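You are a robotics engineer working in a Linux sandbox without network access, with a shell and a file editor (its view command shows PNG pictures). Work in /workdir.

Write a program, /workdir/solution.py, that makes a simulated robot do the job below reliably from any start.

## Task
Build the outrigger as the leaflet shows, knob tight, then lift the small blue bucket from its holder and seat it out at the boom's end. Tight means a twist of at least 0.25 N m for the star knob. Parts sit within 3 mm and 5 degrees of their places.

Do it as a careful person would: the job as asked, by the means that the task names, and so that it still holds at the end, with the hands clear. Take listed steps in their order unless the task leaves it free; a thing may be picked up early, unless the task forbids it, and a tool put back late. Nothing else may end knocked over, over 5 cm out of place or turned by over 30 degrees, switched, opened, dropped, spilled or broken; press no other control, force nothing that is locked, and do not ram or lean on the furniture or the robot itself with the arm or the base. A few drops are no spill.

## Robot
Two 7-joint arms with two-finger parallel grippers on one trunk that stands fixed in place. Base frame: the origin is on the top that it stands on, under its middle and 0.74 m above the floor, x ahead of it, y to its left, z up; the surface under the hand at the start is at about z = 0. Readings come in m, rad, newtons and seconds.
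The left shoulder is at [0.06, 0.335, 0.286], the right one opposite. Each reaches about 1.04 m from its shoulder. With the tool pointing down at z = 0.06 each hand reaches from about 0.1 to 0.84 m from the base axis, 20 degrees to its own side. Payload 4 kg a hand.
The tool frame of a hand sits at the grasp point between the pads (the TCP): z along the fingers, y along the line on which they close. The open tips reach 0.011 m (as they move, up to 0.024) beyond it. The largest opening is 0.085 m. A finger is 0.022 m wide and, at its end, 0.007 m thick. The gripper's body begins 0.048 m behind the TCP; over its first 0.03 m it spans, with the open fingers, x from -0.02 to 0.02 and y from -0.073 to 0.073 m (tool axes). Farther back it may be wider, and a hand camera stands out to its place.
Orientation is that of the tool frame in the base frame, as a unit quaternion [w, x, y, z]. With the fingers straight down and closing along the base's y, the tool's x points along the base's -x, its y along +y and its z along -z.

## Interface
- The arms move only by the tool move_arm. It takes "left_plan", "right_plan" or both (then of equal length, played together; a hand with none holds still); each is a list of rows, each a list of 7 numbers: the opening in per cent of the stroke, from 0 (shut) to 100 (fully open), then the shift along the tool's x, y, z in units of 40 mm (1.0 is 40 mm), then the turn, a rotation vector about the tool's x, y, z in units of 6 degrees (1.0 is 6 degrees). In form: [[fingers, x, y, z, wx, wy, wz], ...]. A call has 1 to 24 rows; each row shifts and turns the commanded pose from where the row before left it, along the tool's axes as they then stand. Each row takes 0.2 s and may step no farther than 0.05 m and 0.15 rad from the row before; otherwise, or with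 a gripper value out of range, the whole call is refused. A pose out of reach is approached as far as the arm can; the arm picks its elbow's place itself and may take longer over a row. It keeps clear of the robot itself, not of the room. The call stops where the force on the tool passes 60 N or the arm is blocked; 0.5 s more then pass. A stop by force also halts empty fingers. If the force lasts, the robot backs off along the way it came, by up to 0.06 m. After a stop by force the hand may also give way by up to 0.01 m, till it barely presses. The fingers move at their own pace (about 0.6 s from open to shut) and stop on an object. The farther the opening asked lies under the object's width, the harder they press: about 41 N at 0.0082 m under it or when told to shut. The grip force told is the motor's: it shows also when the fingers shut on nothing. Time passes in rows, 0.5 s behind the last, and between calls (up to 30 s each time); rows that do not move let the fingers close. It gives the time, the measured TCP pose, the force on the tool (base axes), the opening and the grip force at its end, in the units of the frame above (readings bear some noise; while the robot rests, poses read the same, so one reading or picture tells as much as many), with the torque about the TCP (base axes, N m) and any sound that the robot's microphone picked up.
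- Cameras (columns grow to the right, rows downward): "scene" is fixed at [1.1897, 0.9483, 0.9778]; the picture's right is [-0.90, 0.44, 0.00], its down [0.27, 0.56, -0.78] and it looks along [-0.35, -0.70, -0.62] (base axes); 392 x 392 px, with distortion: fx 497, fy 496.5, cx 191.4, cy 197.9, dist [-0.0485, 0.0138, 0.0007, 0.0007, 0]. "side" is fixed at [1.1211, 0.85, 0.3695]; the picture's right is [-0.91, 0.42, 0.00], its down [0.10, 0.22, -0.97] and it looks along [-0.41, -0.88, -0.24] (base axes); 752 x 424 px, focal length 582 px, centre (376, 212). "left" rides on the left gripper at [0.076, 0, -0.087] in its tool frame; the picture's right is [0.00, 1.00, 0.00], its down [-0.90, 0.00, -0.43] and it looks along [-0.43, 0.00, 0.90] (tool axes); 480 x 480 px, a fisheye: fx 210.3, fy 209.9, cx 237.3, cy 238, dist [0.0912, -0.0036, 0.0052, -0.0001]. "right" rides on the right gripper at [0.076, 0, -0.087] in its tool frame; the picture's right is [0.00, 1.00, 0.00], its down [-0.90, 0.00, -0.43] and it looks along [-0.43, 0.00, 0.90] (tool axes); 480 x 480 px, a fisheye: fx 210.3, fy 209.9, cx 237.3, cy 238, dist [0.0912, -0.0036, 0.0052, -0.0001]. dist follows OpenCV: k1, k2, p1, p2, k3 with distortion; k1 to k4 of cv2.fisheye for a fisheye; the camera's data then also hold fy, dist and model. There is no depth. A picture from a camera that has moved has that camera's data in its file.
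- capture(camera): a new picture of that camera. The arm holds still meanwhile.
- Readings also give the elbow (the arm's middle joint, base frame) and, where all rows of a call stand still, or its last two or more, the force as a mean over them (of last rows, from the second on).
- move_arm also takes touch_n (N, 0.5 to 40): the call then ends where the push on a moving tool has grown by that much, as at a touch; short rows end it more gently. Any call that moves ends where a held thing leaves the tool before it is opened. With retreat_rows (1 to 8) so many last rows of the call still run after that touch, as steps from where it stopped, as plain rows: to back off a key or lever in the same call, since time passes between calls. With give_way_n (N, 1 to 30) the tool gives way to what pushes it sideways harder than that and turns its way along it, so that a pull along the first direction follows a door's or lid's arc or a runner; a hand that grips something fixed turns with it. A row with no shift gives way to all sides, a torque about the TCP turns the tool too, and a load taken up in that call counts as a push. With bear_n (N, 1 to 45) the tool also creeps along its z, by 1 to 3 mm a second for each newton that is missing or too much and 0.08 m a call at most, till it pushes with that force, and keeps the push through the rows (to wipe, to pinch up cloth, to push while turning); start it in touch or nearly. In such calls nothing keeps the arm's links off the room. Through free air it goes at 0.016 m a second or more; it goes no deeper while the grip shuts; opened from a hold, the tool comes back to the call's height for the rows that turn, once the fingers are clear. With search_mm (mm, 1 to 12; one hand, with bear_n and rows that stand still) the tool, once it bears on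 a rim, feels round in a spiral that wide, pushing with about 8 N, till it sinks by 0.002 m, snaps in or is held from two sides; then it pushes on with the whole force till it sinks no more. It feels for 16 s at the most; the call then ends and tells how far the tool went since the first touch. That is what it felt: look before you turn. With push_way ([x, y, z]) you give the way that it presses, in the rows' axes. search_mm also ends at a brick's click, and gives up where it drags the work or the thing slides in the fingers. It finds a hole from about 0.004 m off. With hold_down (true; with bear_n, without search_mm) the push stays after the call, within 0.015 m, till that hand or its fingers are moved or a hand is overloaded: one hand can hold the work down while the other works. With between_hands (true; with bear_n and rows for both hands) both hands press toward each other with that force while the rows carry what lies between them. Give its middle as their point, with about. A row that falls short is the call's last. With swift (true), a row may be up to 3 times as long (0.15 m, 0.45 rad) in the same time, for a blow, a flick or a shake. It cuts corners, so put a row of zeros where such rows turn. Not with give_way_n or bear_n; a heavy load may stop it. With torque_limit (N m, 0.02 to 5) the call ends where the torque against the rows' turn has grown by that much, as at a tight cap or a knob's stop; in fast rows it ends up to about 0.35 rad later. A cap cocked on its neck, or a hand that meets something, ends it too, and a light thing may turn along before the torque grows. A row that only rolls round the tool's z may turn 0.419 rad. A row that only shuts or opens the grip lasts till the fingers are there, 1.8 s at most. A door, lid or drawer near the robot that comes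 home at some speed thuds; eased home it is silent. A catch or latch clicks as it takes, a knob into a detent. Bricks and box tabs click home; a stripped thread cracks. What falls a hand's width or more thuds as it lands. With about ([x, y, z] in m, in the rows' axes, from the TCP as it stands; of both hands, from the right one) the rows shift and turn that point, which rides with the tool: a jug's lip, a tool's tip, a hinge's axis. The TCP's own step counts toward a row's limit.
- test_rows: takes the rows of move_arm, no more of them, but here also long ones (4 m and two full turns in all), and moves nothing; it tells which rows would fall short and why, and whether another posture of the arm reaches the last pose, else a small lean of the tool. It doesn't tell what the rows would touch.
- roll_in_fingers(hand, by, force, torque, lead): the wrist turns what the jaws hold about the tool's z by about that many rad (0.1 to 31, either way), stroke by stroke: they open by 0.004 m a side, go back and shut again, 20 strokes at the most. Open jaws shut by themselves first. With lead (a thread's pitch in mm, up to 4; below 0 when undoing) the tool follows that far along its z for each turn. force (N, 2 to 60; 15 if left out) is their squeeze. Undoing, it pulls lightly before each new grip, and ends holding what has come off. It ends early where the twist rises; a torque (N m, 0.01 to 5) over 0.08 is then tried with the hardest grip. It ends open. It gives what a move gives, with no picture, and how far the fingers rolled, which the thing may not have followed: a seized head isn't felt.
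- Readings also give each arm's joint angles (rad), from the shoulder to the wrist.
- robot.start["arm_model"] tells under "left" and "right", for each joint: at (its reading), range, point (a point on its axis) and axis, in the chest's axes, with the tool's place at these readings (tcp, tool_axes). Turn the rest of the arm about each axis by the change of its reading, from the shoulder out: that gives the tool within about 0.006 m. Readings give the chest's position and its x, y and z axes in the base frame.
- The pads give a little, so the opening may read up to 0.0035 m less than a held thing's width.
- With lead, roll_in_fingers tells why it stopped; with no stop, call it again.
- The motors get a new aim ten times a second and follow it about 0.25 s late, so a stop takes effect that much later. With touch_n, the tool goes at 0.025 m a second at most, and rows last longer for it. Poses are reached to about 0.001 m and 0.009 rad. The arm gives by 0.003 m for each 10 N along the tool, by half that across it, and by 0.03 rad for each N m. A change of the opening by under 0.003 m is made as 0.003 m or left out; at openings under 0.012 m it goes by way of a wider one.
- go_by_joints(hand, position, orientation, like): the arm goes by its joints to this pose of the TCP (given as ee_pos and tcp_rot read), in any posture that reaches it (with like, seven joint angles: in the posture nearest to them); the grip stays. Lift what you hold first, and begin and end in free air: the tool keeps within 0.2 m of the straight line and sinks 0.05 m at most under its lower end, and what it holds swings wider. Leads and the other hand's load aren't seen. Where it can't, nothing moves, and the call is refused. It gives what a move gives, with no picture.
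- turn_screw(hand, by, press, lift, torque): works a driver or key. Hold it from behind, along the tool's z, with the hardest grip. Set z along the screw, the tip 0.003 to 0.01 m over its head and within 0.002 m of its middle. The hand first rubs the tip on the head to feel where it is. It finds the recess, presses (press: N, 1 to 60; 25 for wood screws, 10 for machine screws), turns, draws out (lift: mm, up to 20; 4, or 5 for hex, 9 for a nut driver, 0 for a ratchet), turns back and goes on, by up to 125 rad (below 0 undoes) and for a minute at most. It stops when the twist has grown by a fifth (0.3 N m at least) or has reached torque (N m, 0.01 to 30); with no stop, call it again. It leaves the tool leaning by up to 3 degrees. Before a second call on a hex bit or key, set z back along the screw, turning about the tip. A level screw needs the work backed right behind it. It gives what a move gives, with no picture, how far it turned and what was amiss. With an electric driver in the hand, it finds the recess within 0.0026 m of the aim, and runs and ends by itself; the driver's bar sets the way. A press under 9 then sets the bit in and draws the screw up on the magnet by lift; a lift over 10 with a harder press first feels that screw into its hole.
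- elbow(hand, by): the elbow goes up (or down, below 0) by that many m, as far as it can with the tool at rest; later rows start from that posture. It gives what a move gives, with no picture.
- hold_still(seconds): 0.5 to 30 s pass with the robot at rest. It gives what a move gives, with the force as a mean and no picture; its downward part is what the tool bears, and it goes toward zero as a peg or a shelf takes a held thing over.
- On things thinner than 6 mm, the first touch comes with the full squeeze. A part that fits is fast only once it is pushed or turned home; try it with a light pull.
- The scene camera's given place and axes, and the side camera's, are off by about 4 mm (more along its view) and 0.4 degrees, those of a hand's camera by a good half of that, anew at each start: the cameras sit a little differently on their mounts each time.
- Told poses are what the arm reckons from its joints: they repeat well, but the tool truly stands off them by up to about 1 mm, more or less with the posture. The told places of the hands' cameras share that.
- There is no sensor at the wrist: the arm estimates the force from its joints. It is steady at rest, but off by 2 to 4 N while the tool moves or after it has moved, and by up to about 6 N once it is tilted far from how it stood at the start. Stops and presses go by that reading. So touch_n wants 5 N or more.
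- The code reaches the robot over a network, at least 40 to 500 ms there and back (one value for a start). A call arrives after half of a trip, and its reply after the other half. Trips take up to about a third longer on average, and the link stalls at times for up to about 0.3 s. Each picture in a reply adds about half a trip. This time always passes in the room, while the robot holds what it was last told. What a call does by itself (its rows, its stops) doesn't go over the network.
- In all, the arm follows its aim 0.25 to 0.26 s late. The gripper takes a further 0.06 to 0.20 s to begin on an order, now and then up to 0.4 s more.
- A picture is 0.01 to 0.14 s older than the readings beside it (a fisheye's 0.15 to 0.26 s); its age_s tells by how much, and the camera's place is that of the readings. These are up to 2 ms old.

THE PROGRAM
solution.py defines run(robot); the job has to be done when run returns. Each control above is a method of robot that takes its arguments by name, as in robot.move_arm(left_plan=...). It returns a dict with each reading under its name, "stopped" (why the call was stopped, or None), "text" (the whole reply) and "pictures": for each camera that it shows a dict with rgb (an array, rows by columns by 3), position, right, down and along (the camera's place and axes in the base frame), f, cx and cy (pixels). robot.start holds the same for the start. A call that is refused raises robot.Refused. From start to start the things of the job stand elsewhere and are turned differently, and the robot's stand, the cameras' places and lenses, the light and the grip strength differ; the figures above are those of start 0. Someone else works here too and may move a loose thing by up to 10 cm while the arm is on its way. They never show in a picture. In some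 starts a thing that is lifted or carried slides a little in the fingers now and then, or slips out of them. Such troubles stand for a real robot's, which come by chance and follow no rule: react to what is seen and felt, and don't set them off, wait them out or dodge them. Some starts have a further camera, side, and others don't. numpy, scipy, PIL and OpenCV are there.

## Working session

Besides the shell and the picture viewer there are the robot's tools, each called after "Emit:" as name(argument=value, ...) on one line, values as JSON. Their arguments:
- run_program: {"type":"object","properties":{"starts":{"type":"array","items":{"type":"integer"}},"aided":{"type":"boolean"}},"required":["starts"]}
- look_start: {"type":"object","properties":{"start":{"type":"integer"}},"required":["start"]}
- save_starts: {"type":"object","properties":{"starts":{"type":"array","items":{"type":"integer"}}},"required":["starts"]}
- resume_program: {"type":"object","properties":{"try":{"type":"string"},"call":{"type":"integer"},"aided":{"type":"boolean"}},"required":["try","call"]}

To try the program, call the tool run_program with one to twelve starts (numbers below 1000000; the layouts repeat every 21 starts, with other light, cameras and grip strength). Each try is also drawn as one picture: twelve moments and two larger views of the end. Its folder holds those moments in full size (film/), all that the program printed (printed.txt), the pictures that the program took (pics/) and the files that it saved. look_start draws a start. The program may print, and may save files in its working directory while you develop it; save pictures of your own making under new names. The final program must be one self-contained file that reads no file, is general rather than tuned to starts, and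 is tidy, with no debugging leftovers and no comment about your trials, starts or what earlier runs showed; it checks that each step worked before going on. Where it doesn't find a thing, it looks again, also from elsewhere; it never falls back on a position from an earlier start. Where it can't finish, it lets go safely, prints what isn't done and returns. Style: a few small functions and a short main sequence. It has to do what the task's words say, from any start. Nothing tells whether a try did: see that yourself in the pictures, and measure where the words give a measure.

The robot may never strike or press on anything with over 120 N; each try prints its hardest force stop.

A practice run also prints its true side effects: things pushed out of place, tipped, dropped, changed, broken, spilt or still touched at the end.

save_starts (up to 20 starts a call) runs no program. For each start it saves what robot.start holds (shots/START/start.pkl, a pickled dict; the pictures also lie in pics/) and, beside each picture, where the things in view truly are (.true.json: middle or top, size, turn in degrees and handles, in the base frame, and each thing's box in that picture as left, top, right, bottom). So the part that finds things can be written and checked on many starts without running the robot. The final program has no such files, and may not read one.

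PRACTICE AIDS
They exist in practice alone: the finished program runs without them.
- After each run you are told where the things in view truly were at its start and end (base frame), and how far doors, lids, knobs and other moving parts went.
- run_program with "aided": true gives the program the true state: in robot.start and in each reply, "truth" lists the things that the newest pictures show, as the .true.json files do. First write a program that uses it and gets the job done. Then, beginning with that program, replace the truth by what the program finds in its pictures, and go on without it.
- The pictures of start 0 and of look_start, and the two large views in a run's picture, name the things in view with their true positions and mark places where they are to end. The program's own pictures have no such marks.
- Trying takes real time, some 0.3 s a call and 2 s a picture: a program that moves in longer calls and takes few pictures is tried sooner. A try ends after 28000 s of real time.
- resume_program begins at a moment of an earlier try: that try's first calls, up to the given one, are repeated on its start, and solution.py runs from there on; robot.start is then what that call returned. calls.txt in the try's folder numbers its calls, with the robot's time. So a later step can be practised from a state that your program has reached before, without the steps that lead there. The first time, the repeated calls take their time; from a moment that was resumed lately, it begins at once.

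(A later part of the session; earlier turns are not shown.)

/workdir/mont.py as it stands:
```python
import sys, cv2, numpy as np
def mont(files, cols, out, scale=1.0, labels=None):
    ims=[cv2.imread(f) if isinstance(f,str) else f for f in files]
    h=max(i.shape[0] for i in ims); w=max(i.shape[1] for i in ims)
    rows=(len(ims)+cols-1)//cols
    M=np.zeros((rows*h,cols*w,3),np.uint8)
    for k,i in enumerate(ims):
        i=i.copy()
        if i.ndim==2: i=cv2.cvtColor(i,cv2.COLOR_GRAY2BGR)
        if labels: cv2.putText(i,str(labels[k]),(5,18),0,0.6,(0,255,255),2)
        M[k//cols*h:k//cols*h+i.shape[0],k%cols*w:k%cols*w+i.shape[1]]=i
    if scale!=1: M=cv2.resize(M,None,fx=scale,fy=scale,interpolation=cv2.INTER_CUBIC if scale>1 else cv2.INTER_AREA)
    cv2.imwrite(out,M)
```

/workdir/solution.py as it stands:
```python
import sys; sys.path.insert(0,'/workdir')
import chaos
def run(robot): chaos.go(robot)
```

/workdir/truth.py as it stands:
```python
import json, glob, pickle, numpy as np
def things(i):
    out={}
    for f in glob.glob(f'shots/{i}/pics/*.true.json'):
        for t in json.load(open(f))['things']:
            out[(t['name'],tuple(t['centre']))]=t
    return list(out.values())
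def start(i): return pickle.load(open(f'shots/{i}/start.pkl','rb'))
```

```bash
cd /workdir && cat src/f_plan.py src/g_bench.py
```

```text
# ---------------------------------------------------------------- keeping clear

HEIGHTS = (0, 0.08, 0.11, 0.14, 0.17, 0.21, 0.26, 0.29, 0.32, 0.36, 0.41, 0.46)
# A detour: the share of the sweep at which it turns, and the wrist's distance from the shoulder there.
DETOURS = list(itertools.product((0.5, 0.25, 0.75, 0, 1), (None, 0.55, 0.48, 0.62, 0.69, 0.41, 0.33)))
# Ways to travel, the best first: room at the ends, least height, berth round the bucket, pace, detours.
Care = collections.namedtuple("Care", "room floor berth pace detours")
CARES = [Care(0.02, 0.1, 0.11, 1.0, DETOURS[:1]), Care(0.012, 0.1, 0.11, 0.6, DETOURS),
         Care(0.003, 0.045, 0.095, 0.4, DETOURS), Care(0.003, 0.045, 0.0, 0.4, DETOURS)]
# Where an idle hand may wait: the wrist's distance from the shoulder and the tool's height.
RESTS = [(0.36, 0.34), (0.42, 0.46), (0.55, 0.38)]


class Obstacles:
    def __init__(self, things):
        self.solids = np.vstack([thing.shape.solids for thing in things])
        self.frames = inv(np.array([thing.pose for thing in things for _ in thing.shape.solids]))

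    def distances(self, points):
        return gaps(np.swapaxes(apply(self.frames, points), 0, 1), self.solids).min(1)

    def clearance(self, arm, pose, points):
        """The least gap round the arm at this pose, and round points that ride with its tool."""
        balls = arm.bulk(pose)
        return min((self.distances(balls[:, :3]) - balls[:, 3]).min(), self.distances(apply(pose, points)).min())


def finger_points(width):
    return np.vstack(gripper_pieces(width))


def arm_as_thing(arm):
    balls = np.vstack([arm.bulk(arm.tool), [*arm.tool[:3, 3] - 0.04 * arm.tool[:3, 2], 0.07]])
    return Thing("arm", np.eye(4), Shape([post(x, y, r, z - r, z + r) for x, y, z, r in balls]))


def route(arm, target, obstacles, lowest=0.0, mouth=None):
    """The lowest way up, across and down to a pose that keeps the arm and its load clear of things.

    The load goes round the bucket's mouth if it can: what fell in there could not be fetched out."""
    points = finger_points(max(arm.width, arm.opening * STROKE / 100))
    load = apply(arm.held, arm.load.shape.skin) if arm.load else np.zeros((0, 3))
    points, ends, start, goal = np.vstack([points, load]), (arm.aim, target), arm.posture_now(), arm.posture(target)
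    spare = [max(obstacles.clearance(arm, end, points) - 0.003, -1e-6) for end in ends]

    def passes(pose, care):
        need = min(0.02, *[care.room + length((pose - end)[:2, 3]) / 10 for end in ends])
        return (arm.reaches(pose) and apply(pose, points)[:, 2].min() > care.floor
                and (mouth is None or (length(apply(pose, load)[:, :2] - mouth) > care.berth).all())
                and obstacles.clearance(arm, pose, points) > need)

    for care, height in itertools.product(CARES, HEIGHTS):
        first, last = (arm.posture(arm.above(end, max(0, max(height, lowest) - end[2, 3]))) for end in ends)
        first[3] = start[3]
        if all(obstacles.clearance(arm, pose, points) > min(room, care.room)
               for leg, room in zip(([start, first], [last, goal]), spare) for pose in stepped(leg, arm.pose)):
            for share, radius in care.detours:
                via = first + share * (last - first)
                via[1] = radius or via[1]
                if all(passes(pose, care) for pose in stepped([first, via, last], arm.pose)[1:]):
                    return stepped([start, first, via, last, goal], arm.pose, min(care.pace, 0.7 if arm.load else 1.0))
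    raise Trouble(f"there is no clear way for the {arm.side} arm")


def separation(a, b):
    return (length(a[:, None, :3] - b[:, :3]) - a[:, 3:] - b[:, 3]).min()


def make_way(arm, swept, obstacles):
    """Takes an idle arm out of the space that the other one is about to sweep; tells whether it could."""
    if separation(arm.bulk(arm.tool), swept) > 0.1 and arm.tool[2, 3] > 0.28:
        return True
    bearings = np.sign(arm.shoulder[1]) * np.arange(-75, 136, 15)
    rests = [arm.pose((bearing, radius, z, 0, 0, 0)) for bearing in bearings for radius, z in RESTS]
    for rest in sorted(rests, key=lambda pose: apart(pose, arm.tool) / 20 - min(separation(arm.bulk(pose), swept), 0.2)):
        if separation(arm.bulk(rest), swept) > 0.03 and obstacles.clearance(arm, rest, finger_points(STROKE)) > 0.03:
            with contextlib.suppress(Trouble):
                arm.play(route(arm, rest, obstacles, 0.32))
                return not arm.stopped
    return False


# ---------------------------------------------------------------- choosing a grasp

WIDTHS = {"riser": 0.036, "boom": 0.034, "knob": 0.04, "cross": 0.024, "sleeve": 0.0158, "bucket": 0.0087}
SYMMETRY = {"riser": 2, "boom": 1, "knob": 72, "cross": 4, "sleeve": 36, "bucket": 1}
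# How far the line of closing may slope on a flat part (degrees): as a rule, and at need.
ROLLS = {"riser": (9, 13), "boom": (9, 13), "cross": (0, 8), "knob": (0, 4)}
# Where the finger tips go on each part (the camera is on the side of x), and how little that is liked.
HOLDS = {"riser": [(frame(x, 0, 0.007), 15 * abs(x)) for x in (0, -0.025, 0.025, -0.05, 0.05)],
         "boom": [(frame(x, 0, 0.0015, yaw), 50 * abs(x - 0.003) + (yaw == 0) / 2)
                  for x in (0.003, -0.007, 0.013, -0.017, 0.023) for yaw in (180, 0)],
         "knob": [(frame(z=0.004), 0)],
         "cross": [(frame(0.045, 0, 0.003, yaw), (yaw == 0) * 1.5) for yaw in (180, 0)],
         "sleeve": [(frame(z=0.038), 0)],
         "bucket": [(frame(yaw=turn) @ frame(0, 0.072, 0.107, roll=-8.5) @ frame(yaw=yaw), abs(turn) / 150)
                    for turn in (-60, -40, -20, 0, 20, 40, 60, 160, 180, -160) for yaw in (0, 180)]}
Plan = collections.namedtuple("Plan", "cost arm thing pick place held")


def open_width(name):
    return WIDTHS[name] + (0.034 if name == "bucket" else 0.018)


def grasp_at(hold, width, lean=0, roll=0):
    """The tool's pose when its lowest finger tip is level with a hold, leaning away from its camera."""
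    pose = frame(roll=roll) @ frame(pitch=-lean) @ DOWN @ frame(z=-0.015)
    return hold @ raised(pose, -apply(pose, finger_points(width))[:, 2].min())


def grasps(thing, fine):
    """The ways to hold a part, in coarse or fine steps: the tool's pose in the part's frame, and a cost."""
    width, leans = WIDTHS[thing.name], range(-25, 66, 5) if fine else (0, 10, 20, 30, 40, 50, -15)
    if thing.lies():
        return [(inv(LYING) @ grasp_at(frame(x, 0, 0.0012, 180), width, lean, roll), 40 * (0.014 - x) + abs(roll) / 12)
                for x in (0.014, 0, -0.014) for lean in (leans if fine else (0, 15, 35, 45, 55)) for roll in (0, -12, 12)]
    most = ROLLS.get(thing.name, (0, 0))[fine]
    return [(grasp_at(hold, width, lean, roll), cost + abs(roll) / 2.5 + abs(lean) / 40)
            for hold, cost in HOLDS[thing.name] for lean in leans for roll in {0, *range(-most, most + 1, 2)}]


def lift_for(thing):
    """How far a part has to go straight up to be free of what it stands on."""
    return 0.06 if thing.pose[2, 3] > 0.009 else 0.02


def best_pose(arm, options, rise, points, obstacles):
    """Of (cost, pose) options, cheapest first, the best one where the hand has room to come and go."""
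    best = np.inf, None
    for cost, pose in options:
        if cost < best[0] and obstacles.clearance(arm, pose, points) > 0.0005 and (arm.bulk(pose) @ (0, 0, 1, -1)).min() > 0:
            room = min(obstacles.clearance(arm, raised(pose, z), points) for z in (0.008, 0.03, rise))
            if room > 0.003:
                best = min(best, (cost + 120 * max(0.016 - room, 0), pose), key=lambda option: option[0])
    return best


def plan_move(arms, thing, seats, entry, obstacles, fine=False):
    """The arm and the grasp that best take a part to one of its (pose, cost) seats, or None."""
    def in_reach(arm, poses, rise):
        costs = [(cost + max(arm.strain(pose), arm.strain(raised(pose, rise))), pose) for pose, cost in poses]
        return sorted((option for option in costs if option[0] < np.inf), key=lambda option: option[0])

    aspects = [np.eye(4), inv(LYING) @ frame(yaw=180) @ LYING] if thing.lies() else turns(SYMMETRY[thing.name])
    lift, points, best, least = lift_for(thing), finger_points(open_width(thing.name)), None, np.inf
    options = [(in_reach(arm, [(thing.pose @ aspect @ grasp, cost) for aspect in aspects], lift), arm, grasp)
               for grasp, cost in grasps(thing, fine) for arm in arms]
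    for picks, arm, grasp in sorted((option for option in options if option[0]), key=lambda option: option[0][0][0]):
        if picks[0][0] > least - 0.4:
            break
        pick_cost, pick = best_pose(arm, picks, max(lift, 0.05), points, obstacles)
        places = in_reach(arm, [(seat @ grasp, pick_cost + cost) for seat, cost in seats if pick_cost < least], entry)
        cost, place = best_pose(arm, [option for option in places if option[0] < least], entry + 0.03, points, obstacles)
        if cost < least:
            best, least = Plan(cost, arm, thing, pick, place, inv(grasp) if thing.lies() else inv(pick) @ thing.pose), cost
    return best if best or fine else plan_move(arms, thing, seats, entry, obstacles, True)
# ---------------------------------------------------------------- the bench

# Places to look down from, in the plate's frame: a first round, then one from elsewhere and lower.
STATIONS = [[(-0.22, -0.08, 0.32), (0.04, -0.1, 0.32), (0.28, -0.06, 0.32), (0.48, 0.0, 0.32), (0.15, 0.14, 0.32)],
            [(-0.25, 0.15, 0.32), (-0.1, -0.2, 0.2), (0.16, -0.2, 0.2), (0.45, -0.2, 0.2), (0.4, 0.2, 0.32), (0.2, 0.05, 0.24)]]
# Out of bounds, in the plate's frame: the wall behind it and what lies beyond the table's edge.
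LIMITS = Shape([block(-0.6, 0, 0.3, 3, 0, 1.2), block(0, -1.27, 3, 2, -0.1, 0)])
COUNTS = {"leaflet": 1, "bucket": 1, "strip": 1, "cross": 1, "knob": 1, "boom": 1, "riser": 1, "sleeve": 4}


class Bench:
    """Both arms, and what is known of the things on the table."""

    def __init__(self, robot):
        self.robot, self.things, self.views = robot, [], []
        self.arms = [Arm(robot, side) for side in ("left", "right")]
        columns = [post(*arm.shoulder[:2], 0.055, 0, 0.35) for arm in self.arms]
        self.fixtures = [Thing("trunk", np.eye(4), Shape(columns + [post(0, 0, 0.06, 0, 0.14), post(0, 0, 0.025, 0, 1.0)]))]

    def named(self, name, seated=None):
        return [thing for thing in self.things if thing.name == name and seated in (None, thing.seated)]

    def other(self, arm):
        return self.arms[arm is self.arms[0]]

    def obstacles(self, *but, more=()):
        return Obstacles([thing for thing in self.fixtures + self.things if thing not in but] + list(more))

    def cross_to(self, arm, target, lowest=0.0):
        """Takes an arm to a pose, clear of the things; the other arm makes way or is gone round."""
        idle, mouth = self.other(arm), next((thing.pose[:2, 3] for thing in self.named("bucket") if thing is not arm.load), None)
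        path = route(arm, target, self.obstacles(arm.load), lowest, mouth)
        if not make_way(idle, np.vstack([arm.bulk(pose) for pose in path]), self.obstacles(more=[arm_as_thing(arm)])):
            path = route(arm, target, self.obstacles(arm.load, more=[arm_as_thing(idle)]), lowest, mouth)
        arm.play(path)
        if arm.stopped:
            raise Trouble(arm.stopped.split(";")[0].split(": ")[-1])

    def travel(self, arm, target, lowest=0.0):
        """Takes an arm to a pose in the posture that the plans count on: facing forward, the elbow high."""
        if arm.mirrored() and not arm.load:
            with contextlib.suppress(Trouble, self.robot.Refused):
                self.cross_to(arm, arm.above(arm.aim, 0.42 - arm.aim[2, 3]))
                arm.face_forward()
        self.cross_to(arm, target, lowest)
        arm.raise_elbow()

    def look_over(self, point):
        """A picture, if one can be had, with a hand's camera over a point and its tool at that height."""
        obstacles, options = self.obstacles(), []
        for arm, twist, turn in itertools.product(self.arms, (0, -60, 60), (0, -15, 15)):
            x, y, _ = point - arm.shoulder
            posture = np.degrees(np.arctan2(y, x)) + turn, max(np.hypot(x, y) - 0.07, 0.33), point[2], twist, 0, 0
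            pose = arm.above(arm.pose(posture), 0)
            if obstacles.clearance(arm, pose, finger_points(STROKE)) > 0.03:
                options.append((length((pose @ arm.mount)[:2, 3] - point[:2]) + 0.02 * arm.strain(pose), arm, pose))
        for _, arm, pose in sorted(options, key=lambda option: option[0])[:6]:
            with contextlib.suppress(Trouble):
                self.travel(arm, pose, point[2])
                return [arm.look().behind(arm_as_thing(self.other(arm)).hulls())]
        return []

    def look_at(self, pose):
        return self.look_over(pose[:3, 3] + 0.19 * UP)

    def find_plate(self):
        """Finds the fixed plate, which sets the place of the work and its limits."""
        pictures, hands = self.robot.start["pictures"], [arm.side for arm in self.arms]
        views = [arm.look(pictures[arm.side]) for arm in self.arms] + [View(pictures[key]) for key in pictures if key not in hands]
        for x, y in ((0.45, 0), (0.4, -0.3), (0.4, 0.3), (0.3, -0.5), (0.3, 0.5), (0, 0)):
            for score, self.plate in candidates(views, "plate", (0.4, 0), 0.85, self.fixtures):
                if score > 0.3:
                    turn_to_marks(views, self.plate, 2)
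                    self.things, self.plate.seated = [self.plate], True
                    return self.fixtures.append(Thing("limits", self.plate.pose, LIMITS))
            views += self.look_over(np.array([x, y, 0.32])) if x else []
        raise Trouble("the plate was not found")

    def survey(self):
        """Looks over the table and finds anew all that is loose; looks again from elsewhere for what is missing."""
        self.views = []
        for stations in STATIONS:
            for station in stations:
                self.views += self.look_over(apply(self.plate.pose, np.array(station)))
            self.sort_out(self.views)
            if all(len(self.named(name)) == count for name, count in COUNTS.items() if name != "strip"):
                return

    def sort_out(self, views):
        """Finds the loose things in pictures, the large ones first, so that what they hide is left out."""
        self.things = [thing for thing in self.things if thing.seated or thing.name == "holder"]
        built = [hull for thing in self.things if thing.name in WIDTHS for hull in thing.hulls()]
        views = [view.behind(built) for view in views]
        if not built:
            self.plate.refit(views)
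        for name, count in COUNTS.items():
            if len(self.named(name)) < count:
                self.find(views, name, count)
            if name in ("leaflet", "bucket"):
                views = [view.behind([hull for thing in self.named(name) for hull in thing.hulls()]) for view in views]

    def find(self, views, name, count):
        """Adds the things of one kind that pictures show; a doubtful one has to pass a closer look."""
        for score, thing in candidates(views, name, apply(self.plate.pose, np.array([0.12, 0, 0])), 0.62, self.things + self.fixtures):
            if score < 0.16 or len(self.named(name)) == count:
                return
            if not taken(apply(thing.pose, thing.shape.solids[0, :3]), self.things + self.fixtures):
                sure = name in ("leaflet", "bucket") or score > 0.5 and not thing.lies()
                if sure or thing.refit(self.look_at(thing.pose)) > 0.6:
                    self.things.append(thing)
                if name == "bucket":
                    turn_to_marks(views + self.look_over(thing.pose[:3, 3] + 0.3 * UP), thing, 360)
                if name == "bucket" and thing.pose[2, 3] > 0.007:
                    self.things = [other for other in self.things if other.name != "holder"] + [Thing("holder", raised(thing.pose, -0.014))]

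    def free_spots(self, thing, goal, reserved):
        """(Pose, cost) seats on bare table amid the known things, clear of them and of reserved room."""
        outline = cv2.convexHull(np.float32([other.pose[:2, 3] for other in self.things] + [arm.shoulder[:2] for arm in self.arms]))
        cells = [cell for cell in grid(goal[:3, 3], 0.6)[::7, ::7].reshape(-1, 3)
                 if cv2.pointPolygonTest(outline, tuple(cell[:2]), True) > 0.01]
        obstacles, spots = self.obstacles(thing, more=reserved), []
        foot = np.unique((thing.shape.skin * (100, 100, 0)).round(), axis=0) / 100
        for cell in sorted(cells, key=lambda cell: length(cell - goal[:3, 3]) + length(cell - thing.pose[:3, 3]) / 2):
            for turn in turns(12):
                points = apply(frame(*cell) @ turn, foot)
                if obstacles.distances(points).min() > 0.04 and evidence(self.views, points, "table").min() > 0:
                    spots.append((frame(*cell) @ turn, len(spots) / 200))
            if len(spots) > 150:
                break
        return spots + [(spot @ LYING, cost + 6) for spot, cost in spots if thing.lies()]
```

```bash
cd /workdir && cat src/h_job.py; cat build.py; cat stub.py; cat wrap.py; cat brief.sh; cat chaos.py; cat t42.py
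```

```text
# ---------------------------------------------------------------- handling parts

# Each part in the leaflet's order: what it goes on, its seat there, and how far above that it enters.
Step = collections.namedtuple("Step", "name base seat entry")
STEPS = [Step("riser", "plate", frame(z=0.012), 0.067), Step("boom", "plate", frame(0.07, 0, 0.044), 0.035),
         Step("knob", "plate", frame(-0.045, 0, 0.0633), 0.016), Step("cross", "boom", frame(0.135, 0, 0.012), 0.013),
         *[Step("sleeve", "cross", frame(*pin), 0.034) for pin in PINS], Step("bucket", "cross", frame(z=0.014), 0.058)]
# How a part may have slid in the fingers, the least first, each with the share of its outline that is good enough.
SLIDES = [([frame()], 0.7)] + [([frame(x, 0, z, pitch=pitch) for x in (-0.006, 0, 0.006) for z in (0, 0.006, 0.012)
                                 for pitch in range(-most, most + 1, 5)], 0.5) for most in (10, 35)]


class Held:
    """A part's outline in the frame of the tool that holds it."""

    def __init__(self, shape, held):
        self.shape, self.held = shape, held

    def outline(self, eye):
        lines, tint = self.shape.outline(apply(inv(self.held), eye))
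        return apply(self.held, lines.reshape(-1, 3)).reshape(-1, 2, 3), tint


def still_held(arm):
    return abs(arm.width + 0.001 - WIDTHS[arm.load.name]) < 0.004


def measure_hold(bench, arm):
    """Sees how the load lies in the fingers; gives the picture with the load masked.

    One picture tells little about depth, so a slide to the side has to fit clearly better than a sag."""
    if not still_held(arm):
        raise Trouble(f"the {arm.load.name} is not in the fingers")
    view = arm.look().behind([hull for thing in bench.named(arm.load.name) if thing is not arm.load for hull in thing.hulls()])
    small = arm.load.name in ("sleeve", "knob")
    spread = (0.002, 0.0002, 0.003, 0.003, 0.02, 0.003) if small else (0.002, 0.0005, 0.002, 0.03, 0.04, 0.01)
    pads = arm.tool @ frame(pitch=np.degrees(np.arctan2(-arm.tool[2, 0], -arm.tool[2, 2])))
    outline = Held(arm.load.shape, inv(pads) @ arm.tool @ arm.held)
    sagged, share = fit([view], outline, pads, (0.0001, *spread[1:]))
    for slides, enough in SLIDES:
        slid, other_share = best_fit([view], outline, [pads @ slide for slide in slides], spread)
        if max(share, other_share) > enough:
            arm.load.pose = (slid if other_share > share + 0.07 else sagged) @ outline.held
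            arm.held = inv(arm.tool) @ arm.load.pose
            return view.behind(arm.load.hulls())
    raise Trouble(f"the {arm.load.name} lies askew in the fingers")


def hover(bench, arm, name, pose):
    """Brings a hand over a grasp, opened for that part."""
    arm.opening = arm.wide = 100 * open_width(name) / STROKE
    bench.travel(arm, arm.above(pose, 0.05))


def reach_down(arm, pose):
    """Lowers the open fingers round a part."""
    arm.slide(raised(pose, 0.025))
    arm.slide(pose, touch_n=10)
    if apart(arm.tool, pose) > 0.003:
        raise Trouble("the fingers met something on their way down")


def pick_up(bench, plan):
    """Looks at a part from close by, grips it and lifts it."""
    arm, thing = plan.arm, plan.thing
    hover(bench, arm, thing.name, plan.pick)
    before = thing.pose
    if thing.refit([arm.look()]) < 0.45 or apart(before, thing.pose) > 0.012:
        raise Trouble(f"the {thing.name} is not where it was")
    reach_down(arm, thing.pose @ inv(before) @ plan.pick)
    arm.grip(0)
    arm.load, arm.held, arm.origin = thing, plan.held, arm.tool
    if not still_held(arm):
        raise Trouble(f"the fingers missed the {thing.name}")
    arm.slide(raised(arm.aim, lift_for(thing)))


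def height_over(arm, seat):
    return (arm.tool @ arm.held)[2, 3] - seat[2, 3]


def lower_onto(arm, seat, entry):
    """Lowers the load, feeling round for the hole where it lands too high; tells whether it can be let go.

    A sleeve that is on its pin slides home by itself; to press or pull on it would lever the cross off."""
    home = max(entry - 0.008, 0.003) if arm.load.name == "sleeve" else 0.003
    arm.slide(raised(seat, entry + 0.006) @ inv(arm.held), touch_n=12)
    for searches in range(3, -1, -1):
        if height_over(arm, seat) > 0.001:
            arm.slide(raised(arm.aim, -height_over(arm, seat) - 0.001), touch_n=8)
        if height_over(arm, seat) < home or not still_held(arm):
            return True
        if searches:
            arm.play([arm.aim], bear_n=8, search_mm=4, push_way=(-arm.tool[2, :3]).tolist())
    return False


def let_go(arm):
    """Opens the fingers and draws them up and clear."""
    arm.load = None
    arm.grip(arm.wide)
    arm.slide(raised(arm.aim, 0.025))
    arm.slide(arm.above(arm.aim, 0.03))


def settle(bench, boom):
    """Presses the boom down between its studs, on which it may have wedged, and sideways against both to square it."""
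    middle = Thing("boom", boom.pose @ frame(-0.07, 0, 0.0045))
    plan = plan_move(bench.arms, middle, [(middle.pose, 0)], 0.02, bench.obstacles(boom))
    if plan:
        hover(bench, plan.arm, "boom", plan.pick)
        reach_down(plan.arm, plan.pick)
        plan.arm.grip(0)
        plan.arm.slide(raised(plan.arm.aim, -0.0045), touch_n=10)
        plan.arm.slide(frame(*0.002 * boom.pose[:3, 1]) @ plan.arm.aim)
        let_go(plan.arm)
    return plan and plan.arm


def sits_on(views, thing, seat):
    """Whether pictures show a part on its seat; the part's pose is set to what they show."""
    thing.pose = seat
    return thing.refit(views, guesses=GUESSES["knob"] if thing.name == "knob" else turns(1)) > 0.6 and apart(thing.pose, seat) < 0.004


def carry(bench, plan, entry, base=None):
    """Takes a part to the planned place, which goes with its base, and sees it resting there."""
    arm, thing, planned = plan.arm, plan.thing, plan.place @ plan.held
    arm.shunned += [plan.pick, plan.place]
    pick_up(bench, plan)
    measure_hold(bench, arm)
    bench.travel(arm, arm.above(planned @ inv(arm.held), entry + 0.025))
    for _ in range(3):
        view, seat, seen = measure_hold(bench, arm), planned, copy.copy(base)
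        if base and seen.refit([view], (0.001, 0.001, *FLAT[2:5], 0.005)) > 0.45:
            seat = seen.pose @ inv(base.pose) @ planned
        if lower_onto(arm, seat, entry):
            let_go(arm)
            thing.pose = seat
            nearest = base and thing.name == "boom" and settle(bench, thing) or arm
            if sits_on([nearest.look()], thing, seat):
                return arm.shunned.clear()
            break
        arm.slide(raised(arm.aim, entry + 0.02 - height_over(arm, seat)))
    raise Trouble(f"the {thing.name} did not go onto its seat")


def set_aside(bench, thing, goal):
    """Stands a part on a free spot of the table, as near to a goal as may be."""
    earlier = itertools.takewhile(lambda step: step.name != thing.name, STEPS)
    plan = plan_move(bench.arms, thing, bench.free_spots(thing, goal, footprints(bench, earlier)), 0.01, bench.obstacles(thing))
    if plan:
        carry(bench, plan, 0.01)
    return bool(plan)


# ---------------------------------------------------------------- the job

def seat_of(bench, step):
    """Where a part belongs, by its base as that was seen or as it is to stand."""
    bases = bench.named(step.base, seated=True)
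    return (bases[0].pose if bases else seat_of(bench, next(other for other in STEPS if other.name == step.base))) @ step.seat


def footprints(bench, steps):
    """The parts of these steps on their seats, drawn out down to the table."""
    def drawn_out(step):
        solids = SHAPES[step.name].solids + (0, 0, -0.1, 0, 0, 0.1, 0)
        return Thing(step.name, seat_of(bench, step), Shape(solids))
    return [drawn_out(step) for step in steps]


def plan_step(bench, step):
    """The best plan to bring one of the loose parts of a step to its seat, or None."""
    seat, count = seat_of(bench, step), SYMMETRY[step.name]
    seats = [(seat @ turn, 0) for turn in turns(count)]
    if step.name == "bucket":
        seat[:3, :3] = bench.plate.pose[:3, :3]
        seats = [(seat @ turn, 3 * (k > 0)) for k, turn in enumerate(turns(8))]
    plans = [plan_move(bench.arms, thing, seats, step.entry, bench.obstacles(thing)) for thing in bench.named(step.name, False)]
    return min(filter(None, plans), key=lambda plan: plan.cost, default=None)


def near(things, others, gap):
    """Those of the things that come within a gap of the others."""
    return [thing for thing in things if Obstacles(others).distances(np.vstack(thing.hulls())).min() < gap]


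def fit_part(bench, step):
    """Clears a part's seat, then brings the part there, by way of the table if no one grasp will do well."""
    regrasp = step.name != "bucket"
    for _ in range(8):
        parts, seat = bench.named(step.name, seated=False), seat_of(bench, step)
        if not parts:
            raise Trouble(f"no {step.name} was found")
        loose = [thing for name in WIDTHS if name not in (step.name, "bucket") for thing in bench.named(name, seated=False)]
        if any(set_aside(bench, thing, thing.pose) for thing in near(loose, footprints(bench, [step]), 0.02)):
            continue
        plan = plan_step(bench, step)
        if plan and plan.cost > 3.5 and regrasp and set_aside(bench, plan.thing, seat):
            regrasp = False
        elif plan:
            carry(bench, plan, step.entry, bench.named(step.base)[0])
            plan.thing.seated = True
            return plan.thing
        elif not any(set_aside(bench, thing, seat if thing in parts else thing.pose) for thing in parts + near(loose, parts, 0.08)):
            break
    raise Trouble(f"there is no way to bring the {step.name} to its seat")


def twist_up(arm, by, torque):
    """Rolls the knob on in the fingers; tells whether its twist rose to the torque."""
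    arm.read(arm.robot.roll_in_fingers(hand=arm.side, by=by, force=15, torque=torque, lead=1.25))
    return "rose to the torque" in arm.stopped and arm.width > 0.03


def tighten(bench, knob):
    """Turns the knob down its stud till it bears, then gives it a last, harder turn."""
    poses = [knob.pose @ turn @ grasp_at(frame(z=0.003), WIDTHS["knob"]) for turn in turns(24)]
    for arm, pose in sorted(itertools.product(bench.arms, poses), key=lambda option: option[0].strain(option[1]))[:3]:
        with contextlib.suppress(Trouble):
            hover(bench, arm, "knob", pose)
            reach_down(arm, pose)
            tight = any(twist_up(arm, by, 0.3) and (twist_up(arm, 1, 0.5) or twist_up(arm, 1, 0.35)) for by in (15, 15, 15, 8))
            arm.slide(raised(arm.aim, 0.06))
            if tight:
                knob.pose = raised(knob.pose, -0.0073)
                return
        free_hands(bench)
    raise Trouble("the knob did not come tight")


def free_hands(bench):
    """Sets a part that is still held back where it came from, and raises the open hands."""
    for arm in bench.arms:
        if arm.load and still_held(arm):
            with contextlib.suppress(Trouble):
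                bench.travel(arm, arm.above(arm.origin, 0.06))
                arm.slide(raised(arm.origin, 0.02), touch_n=8)
            with contextlib.suppress(Trouble):
                arm.slide(raised(arm.aim, -apply(arm.tool @ arm.held, arm.load.shape.skin)[:, 2].min() - 0.005), touch_n=8)
        with contextlib.suppress(Trouble):
            if arm.opening == 0:
                let_go(arm)
            if arm.tool[2, 3] < 0.2:
                arm.slide(arm.above(arm.aim, 0.2 - arm.tool[2, 3]))


def do_step(bench, step):
    """Fits a part; after a mishap it frees the hands, looks at the seat and over the table, and tries again."""
    for attempts in range(5, -1, -1):
        try:
            return fit_part(bench, step)
        except Trouble as trouble:
            if not attempts:
                raise
            print(f"Looking again: {trouble}.")
        free_hands(bench)
        part = Thing(step.name, seat_of(bench, step))
        part.seated = sits_on(bench.look_at(part.pose), part, part.pose)
        bench.things += [part] * int(part.seated)
        bench.survey()
        if part.seated:
            return part


def run(robot):
    bench, to_do = Bench(robot), list(STEPS)
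    try:
        bench.find_plate()
        bench.survey()
        while to_do:
            part = do_step(bench, to_do[0])
            if part.name == "knob":
                tighten(bench, part)
            to_do.pop(0)
        print("The outrigger is built, the knob is tight and the bucket is seated.")
    except (Trouble, robot.Refused) as trouble:
        print(f"Stopped: {trouble}. Not done: {', '.join(step.name for step in to_do)}.")
    free_hands(bench)
import glob
parts=[open(f).read().strip('\n') for f in sorted(glob.glob('/workdir/src/[a-z]_*.py'))]
open('/workdir/solution.py','w').write('\n\n\n'.join(parts)+'\n')
import sys; sys.path.insert(0,'/workdir')
import wrap
def run(robot): wrap.go(robot)
# development wrapper: logs calls and fits
import dev, os, time, pickle, traceback, numpy as np
from dev import *
N=[0]; B=[None]; T0=time.time()
def log(*a):
    with open('log.txt','a') as f: print(*a,file=f)
def rel(T):
    b=B[0]
    return P(inv(b.plate.pose)@T).round(1) if b is not None and hasattr(b,'plate') else P(T).round(1)
class Spy:
    def __init__(s,r): s.r=r; s.start=r.start; s.Refused=r.Refused; s.last=r.start; s.all={}
    def __getattr__(s,k):
        f=getattr(s.r,k)
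        def g(**kw):
            N[0]+=1; rep=f(**kw); s.last=rep if 't' in rep else s.last
            side=kw.get('hand') or kw.get('camera') or ('left' if 'left_plan' in kw else 'right')
            short={a:(len(v) if a.endswith('plan') else np.round(v,2).tolist() if isinstance(v,(list,float)) else v) for a,v in kw.items()}
            if side in('left','right') and side+'_ee_pos' in rep and k!='capture':
                log(f"  #{N[0]} t{rep['t']:.0f} {k} {short} p{np.array(rep[side+'_ee_pos'])*1000} F{np.array(rep[side+'_force'])} w{rep[side+'_gripper_width']*1000:.1f}"+(f" q{np.array(rep[side+'_joint angles']).round(1)}" if k in('go_by_joints','elbow') or rep['stopped'] and 'touch_n' not in kw and 'bear_n' not in kw else ''),(rep['stopped'] or '').replace('the force on the tool changed by as much as was asked','TOUCH').split('; the commanded')[0],[l for l in rep['text'].split('\n') if not l.startswith(('left_','right_','chest','t:','stopped','left joints','right joints'))] or '')
            if 'truth' in rep and rep['truth']:
                s.truth=rep['truth']
                for name in {t['name'] for t in s.truth}:
                    ts=[t for t in s.truth if t['name']==name]
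                    if name!='guide sleeve' or len(ts)==4:
                        for j,t in enumerate(ts): s.all[name,j]=t
            return rep
        return g
def trace(owner,name,fmt):
    f=getattr(owner,name)
    def g(*a,**k):
        t=time.time()
        try: r=f(*a,**k)
        except Trouble as e:
            log(f'{name} TROUBLE {e}'); raise
        try: s=fmt(r,*a,**k)
        except Exception as e: s='fmt '+repr(e)
        if s: log(name,s,f'[{time.time()-t:.1f}s]')
        return r
    setattr(owner,name,g)
_init=Bench.__init__
def init(s,r): B[0]=s; _init(s,r)
Bench.__init__=init
K=[0]; QUIET=[False]; SPY=[None]
TN={'riser':('riser block',.016),'boom':('boom',.0125),'cross':('carrier cross',.024),'bucket':('small bucket',.068),'sleeve':('guide sleeve',.029),'knob':('star knob',.009)}
def terr(thing,axes=None):
    tr=getattr(SPY[0],'truth',None)
    if not tr or thing.name not in TN: return ''
    n,h=TN[thing.name]; c=apply(thing.pose,np.array([0,0,h])); ts=[np.array(t['centre']) for t in tr if t['name']==n]
    if not ts: return ''
    e=c-min(ts,key=lambda t:length(t-c))
    return f' ERR {((e if axes is None else e@axes[:3,:3])*1000).round(1)}'

_refit=Thing.refit
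def refit(s,views,*a,**k):
    before=s.pose; share=_refit(s,views,*a,**k)
    if len(views)==1:
        K[0]+=1; log(f'refit[{K[0]}] {s.name} share {share:.2f} moved {mm(difference(before,s.pose)).round(1)} at {rel(s.pose)}'+terr(s,B[0].plate.pose if hasattr(B[0],'plate') else None))
        cv2.imwrite(f'fit{K[0]:02d}_{s.name}.jpg',draw(views[0],[(s.shape,s.pose)],2))
        pickle.dump((views[0].picture,views[0].pose,views[0].clear>0,s.name,before,s.pose),open(f'fit{K[0]:02d}.pkl','wb'))
    return share
Thing.refit=refit
_mh=dev.measure_hold
def mh(bench,arm):
    before=arm.held; v=_mh(bench,arm); K[0]+=1
    log(f'hold[{K[0]}] {arm.load.name} moved {mm(difference(before,arm.held)).round(1)} w {arm.width*1000:.1f}'+terr(arm.load,B[0].plate.pose))
    cv2.imwrite(f'fit{K[0]:02d}_hold_{arm.load.name}.jpg',draw(v,[(arm.load.shape,arm.load.pose)],2))
    pickle.dump((v.picture,v.pose,arm.tool,arm.width,arm.load.name,before,arm.held),open(f'hold{K[0]:02d}.pkl','wb'))
    return v
dev.measure_hold=mh
trace(Bench,'find_plate',lambda r,b:str(P(b.plate.pose)))
trace(Bench,'survey',lambda r,b,*a:f'{len(b.views)} views; plate {P(b.plate.pose)}; '+'; '.join(f'{t.name}{"*"*t.seated} {rel(t.pose)[[0,1,2,5]].round().astype(int).tolist()}{"L"*int(t.lies())}' for t in b.things))
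_so=Bench.sort_out; SN=[0]
def so(b,views):
    SN[0]+=1; pickle.dump((b.plate.pose,[(t.name,t.pose,t.seated) for t in b.things],[(v.picture,v.pose,v.clear>0) for v in views]),open(f'survey{SN[0]:02d}.pkl','wb'))
    return _so(b,views)
Bench.sort_out=so
def planfmt(p,*a,**k):
    return 'none' if not p else f'{p.thing.name} {p.arm.side} cost {p.cost:.1f} pick {p.arm.posture(p.pick)} place {p.arm.posture(p.place)}'
trace(dev,'plan_step',planfmt)
trace(dev,'set_aside',lambda r,b,t,*a:f'{t.name} {r}')
trace(dev,'fit_part',lambda r,b,s:f'=== {s.name} DONE {rel(r.pose)}')
trace(dev,'settle',lambda r,*a:f'{r and r.side}')
trace(dev,'tighten',lambda r,*a:'=== DONE')
def go(robot,fn=None):
    spy=SPY[0]=Spy(robot)
    try: (fn or dev.run)(spy)
    except Exception: log(traceback.format_exc()); print(traceback.format_exc()[-600:])
    log(f'END calls {N[0]} t {spy.last["t"]:.0f} wall {time.time()-T0:.0f}')
#!/bin/bash
# brief.sh RUN : one block per start
for d in $(ls -d runs/$1_start* | sort -V); do echo "== $d: $(grep -c search_mm $d/log.txt) searches; $(grep -c go_by_joints $d/log.txt) flips; $(tail -1 $d/log.txt)"; grep -E "TROUBLE|Error" $d/log.txt | cut -c1-160; done
# dev harness: opens the fingers somewhere on the way, to see how dropped parts come to rest
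import wrap, dev, os, pickle, numpy as np
from dev import *
from wrap import log
PARTS=['riser','boom','knob','cross','sleeve','bucket']
def go(robot,collect=True,most=4,stop=True):
    S=int(os.getcwd().split('start')[-1]); target=PARTS[S//21%6]; rng=np.random.default_rng(S); n=[0]; armed=[False]
    _carry=dev.carry
    def carry(bench,plan,entry,base=None):
        armed[0]=bool(base) and plan.thing.name==target and n[0]<most
        try: return _carry(bench,plan,entry,base)
        finally: armed[0]=False
    dev.carry=carry
    _play=Arm.play
    def play(arm,poses,**how):
        if armed[0] and arm.load and len(poses)>6 and not how:
            armed[0]=False; n[0]+=1; k=int(len(poses)*rng.uniform(.45,1))
            seq=poses[:k+4]; seq=seq+[seq[-1]]*3; ops=[0]*k+[arm.wide]*(len(seq)-k)
            for a in range(0,len(seq),24) if len(seq)<=24 else (0,len(seq)-12):
                b=len(seq) if a or len(seq)<=24 else len(seq)-12
                for c in range(a,b,24):
                    part=seq[c:min(c+24,b)]
                    rows=[[o,*(difference(p,q)/ROW).tolist()] for o,p,q in zip(ops[c:],[arm.aim,*part],part)]
                    arm.read(arm.robot.move_arm(**{arm.side+'_plan':rows}))
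            log(f'DROP {n[0]} {target} at row {k}/{len(poses)} from {wrap.rel(poses[min(k,len(poses)-1)]@arm.held)}')
            pending[0]=True
            raise Trouble('dropped on purpose')
        return _play(arm,poses,**how)
    Arm.play=play
    pending=[False]
    _survey=Bench.survey
    def survey(b,*a,**k):
        _survey(b,*a,**k)
        if pending[0]:
            pending[0]=False; tn=wrap.TN[target][0]
            tr=[t for t in wrap.SPY[0].all.values() if t['name']==tn]
            log('TRUE',[(wrap.rel(frame(*t['centre']))[:3].tolist(),t.get('foot_top_z'),t.get('yaw')) for t in tr], 'FOUND',len(b.named(target)))
            if collect and len(b.named(target))<COUNTS[target] or collect and target!='sleeve' and abs(tr[0]['centre'][2]-wrap.TN[target][1])>.002:
                V=[]
                for t in tr[:1]:
                    for T in turns(3): V+=b.look_over(np.array([*t['centre'][:2],max(t['centre'][2],.05)+.19])+apply(T,np.array([.09,0,0])))
                pickle.dump((b.plate.pose,[(t.name,t.pose,t.seated) for t in b.things],[(v.picture,v.pose,v.clear>0) for v in b.views],[(v.picture,v.pose,v.clear>0) for v in V],target,list(wrap.SPY[0].all.values())),open(f'drop{n[0]}.pkl','wb'))
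                if len(b.named(target))<COUNTS[target]: raise robot.Refused('collected')
    Bench.survey=survey
    if stop: dev.STEPS_ALL=list(STEPS)
    if stop and PARTS.index(target)>2: dev.tighten=lambda b,k:None if False else _tighten(b,k)
    _do=dev.do_step
    def do_step(b,step):
        if stop and PARTS.index(step.name)>PARTS.index(target): raise robot.Refused('enough')
        return _do(b,step)
    dev.do_step=do_step
    wrap.go(robot)
_tighten=dev.tighten
from sv import *
class R: pass
def drop(f):
    pl,th,S,C,target,tr=pickle.load(open(f,'rb'))
    def mk(p,T,c):
        v=View(p,T); v.clear=np.float32(c); return v
    t=[t for t in tr if NAME.get(t['name'])==target]
    return pl,th,[mk(*x) for x in S],[mk(*x) for x in C],target,t
def crop(v,c,half=.12,size=300,items=()):
    im=draw(v,items,3); p=v.pixels(np.array(c)[None])[0]*3; r=int(min(3*210*half/length(v.pose[:3,3]-c),500))
    im=cv2.copyMakeBorder(im,1500,1500,1500,1500,0); x,y=(p+1500).astype(int).clip(r,len(im)-r)
    return cv2.resize(im[y-r:y+r,x-r:x+r],(size,size),interpolation=cv2.INTER_AREA)
HALF={'riser':.12,'boom':.17,'knob':.05,'cross':.12,'sleeve':.06,'bucket':.14}
if __name__=='__main__':
    ims=[]
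    for f in sorted(glob.glob(sys.argv[1])):
        pl,th,S,C,target,t=drop(f); print(f,len(S),len(C),t[0]['centre'],t[0]['tilt'],t[0]['yaw'])
        im=crop(C[0],t[0]['centre'],HALF[target],320); cv2.putText(im,f[14:-4],(3,15),0,.5,(0,255,255),1); ims.append(im)
    while len(ims)%4: ims.append(ims[0]*0)
    cv2.imwrite('v/a.png',np.vstack([np.hstack(ims[k:k+4]) for k in range(0,len(ims),4)]))
```

```bash
cd /workdir && python3 build.py && cat sv.py | head -60; cat dev.py; grep -nE "TROUBLE|survey|DROP" runs/030_start131/log.txt | cut -c1-330 | head -30; ls runs/030*/drop*.pkl
```

```text
from dev import *
from truth import *
PL=pickle.load(open('/workdir/plates.pkl','rb'))
def survey(i,run='018'):
    first,S=pickle.load(open(f'/workdir/runs/{run}_start{i}/survey.pkl','rb'))
    def mk(p,T,c):
        v=View(p,T); v.clear=np.float32(c); return v
    return [mk(*x) for x in first],[mk(*x) for x in S]
NAME={'riser block':'riser','boom':'boom','carrier cross':'cross','small bucket':'bucket','guide sleeve':'sleeve','star knob':'knob','outrigger leaflet':'leaflet','peg strip':'strip','small bucket holder':'holder'}
def true_things(i):
    out=[]
    for t in things(i):
        if t['name'] in NAME:
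            n=NAME[t['name']]; T=frame(*t['centre'][:2],t['foot_top_z'][0],t['yaw'])
            if n=='sleeve' and t['centre'][2]<.02: T=T@frame(yaw=90)@LYING
            out.append(Thing(n,T))
    return out
import pickle, sys, time, glob, os, collections
for f in sorted(glob.glob('/workdir/src/[a-z]_*.py')): exec(compile(open(f).read(), f, 'exec'))
np.set_printoptions(precision=2,suppress=True,linewidth=200)
sys.path.insert(0,'/workdir')
from mont import mont
def draw(view, items, scale=3, crop=None, gamma=0.8):
    im=(255*(view.picture['rgb'][...,::-1]/255.)**gamma).astype(np.uint8)
    im=im.copy(); edge=cv2.morphologyEx((view.clear>0).astype(np.uint8),cv2.MORPH_GRADIENT,np.ones((2,2)))>0
    im[edge]=(im[edge]*0.5+[100,0,100]).astype(np.uint8)
    im=cv2.resize(im,None,fx=scale,fy=scale,interpolation=cv2.INTER_CUBIC)
    for shape,pose in items:
        if isinstance(shape,str): shape=SHAPES[shape]
        pts=shape.outline(apply(inv(pose),view.pose[:3,3]))[0].mean(1) if shape.edges else shape.skin
        for p in view.pixels(apply(pose,pts)):
            cv2.circle(im,tuple(np.round(((p+.5)*scale-.5)*8).clip(-1e5,1e5).astype(int).tolist()),8 if scale>1 else 2,(0,255,0),-1,cv2.LINE_AA,3)
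    if crop: im=im[crop[1]*scale:crop[3]*scale,crop[0]*scale:crop[2]*scale]
    return im
def mm(d): return np.r_[d[:3]*1000,np.degrees(d[3:])]
def P(T): return mm(difference(np.eye(4),T))
def load(f):
    d=pickle.load(open(f,'rb')); v=View(d['pic'],d['tool']@d['mount']).behind([apply(d['tool'],p) for p in gripper_pieces(d['width'])]); v.d=d; return v
11:survey 5 views; plate [ 343.79 -229.29   -0.13   -0.      0.     45.12]; plate* [0, 0, 0, 0]; leaflet [80, 233, 0, 1]; bucket [-235, -56, 14, -13]; holder [-235, -56, 0, -13]; strip [380, -174, 0, 0]; cross [478, 13, 0, -10]; knob [-167, -206, 0, -9]; boom [39, -184, 0, 3]; riser [230, 30, 0, 48]; sleeve [141, -111, 0, -45]; 
21:DROP 1 riser at row 13/17 from [ 40.1  -1.5 108.5   0.   -0.1   7.8]
22:fit_part TROUBLE dropped on purpose
65:survey 11 views; plate [ 344.12 -229.71   -0.23   -0.      0.     45.05]; plate* [0, 0, 0, 0]; leaflet [82, 233, 0, 1]; bucket [-235, -56, 14, -14]; holder [-235, -56, 0, -14]; strip [379, -174, 0, 0]; cross [478, 14, 0, -10]; knob [-167, -205, 0, -14]; boom [38, -185, 0, 3]; riser [60, -106, 0, 22]; sleeve [146, -246, 0, -46
69:fit_part TROUBLE there is no clear way for the left arm
130:survey 11 views; plate [ 343.85 -229.65   -0.31   -0.      0.     45.21]; plate* [0, 0, 0, 0]; leaflet [79, 230, 0, 0]; bucket [-235, -56, 14, -14]; holder [-235, -56, 0, -14]; strip [378, -176, 0, 0]; cross [477, 11, 0, -10]; knob [-167, -205, 0, -14]; boom [38, -186, 0, 3]; riser [60, -107, 0, 22]; sleeve [146, -246, 0, -4
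141:DROP 2 riser at row 8/11 from [  9.7 -16.8 107.5  -0.    0.    3.7]
142:fit_part TROUBLE dropped on purpose
230:survey 11 views; plate [ 344.   -229.45   -0.31   -0.01    0.01   45.08]; plate* [0, 0, 0, 0]; leaflet [79, 231, 0, 0]; bucket [-235, -56, 14, -13]; holder [-235, -56, 0, -13]; strip [378, -175, 0, 0]; cross [477, 12, 0, -10]; knob [-167, -205, 0, -12]; boom [38, -186, 0, 3]; riser [9, -57, 0, 38]; sleeve [145, -246, 0, -45]
244:fit_part TROUBLE there is no clear way for the left arm
324:survey 11 views; plate [ 343.75 -229.07   -0.38   -0.01    0.01   45.16]; plate* [0, 0, 0, 0]; leaflet [79, 230, 0, 0]; bucket [-236, -56, 14, -14]; holder [-236, -56, 0, -14]; strip [378, -176, 0, 0]; cross [476, 12, 0, -10]; knob [-167, -206, 0, -11]; boom [38, -186, 0, 3]; riser [8, -58, 0, 38]; sleeve [145, -247, 0, -45]
328:fit_part TROUBLE the riser is not where it was
399:survey 11 views; plate [ 343.84 -229.57   -0.43   -0.01    0.01   45.04]; plate* [0, 0, 0, 0]; leaflet [79, 231, 1, 1]; bucket [-235, -56, 14, -14]; holder [-235, -56, 0, -14]; strip [378, -175, 0, 0]; cross [477, 12, 1, -10]; knob [-167, -206, 0, -11]; boom [38, -185, 0, 3]; riser [8, -58, 0, 38]; sleeve [141, -110, 0, -45]
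411:DROP 3 riser at row 28/39 from [-11.1  -8.4 116.7   1.8  -0.5 143. ]
412:fit_part TROUBLE dropped on purpose
runs/030_start126/drop2.pkl
runs/030_start130/drop2.pkl
runs/030_start130/drop4.pkl
runs/030_start131/drop2.pkl
runs/030_start137/drop1.pkl
runs/030_start145/drop1.pkl
runs/030_start147/drop1.pkl
runs/030_start147/drop2.pkl
runs/030_start151/drop1.pkl
runs/030_start152/drop1.pkl
runs/030_start166/drop1.pkl
runs/030_start166/drop2.pkl
runs/030_start172/drop2.pkl
```

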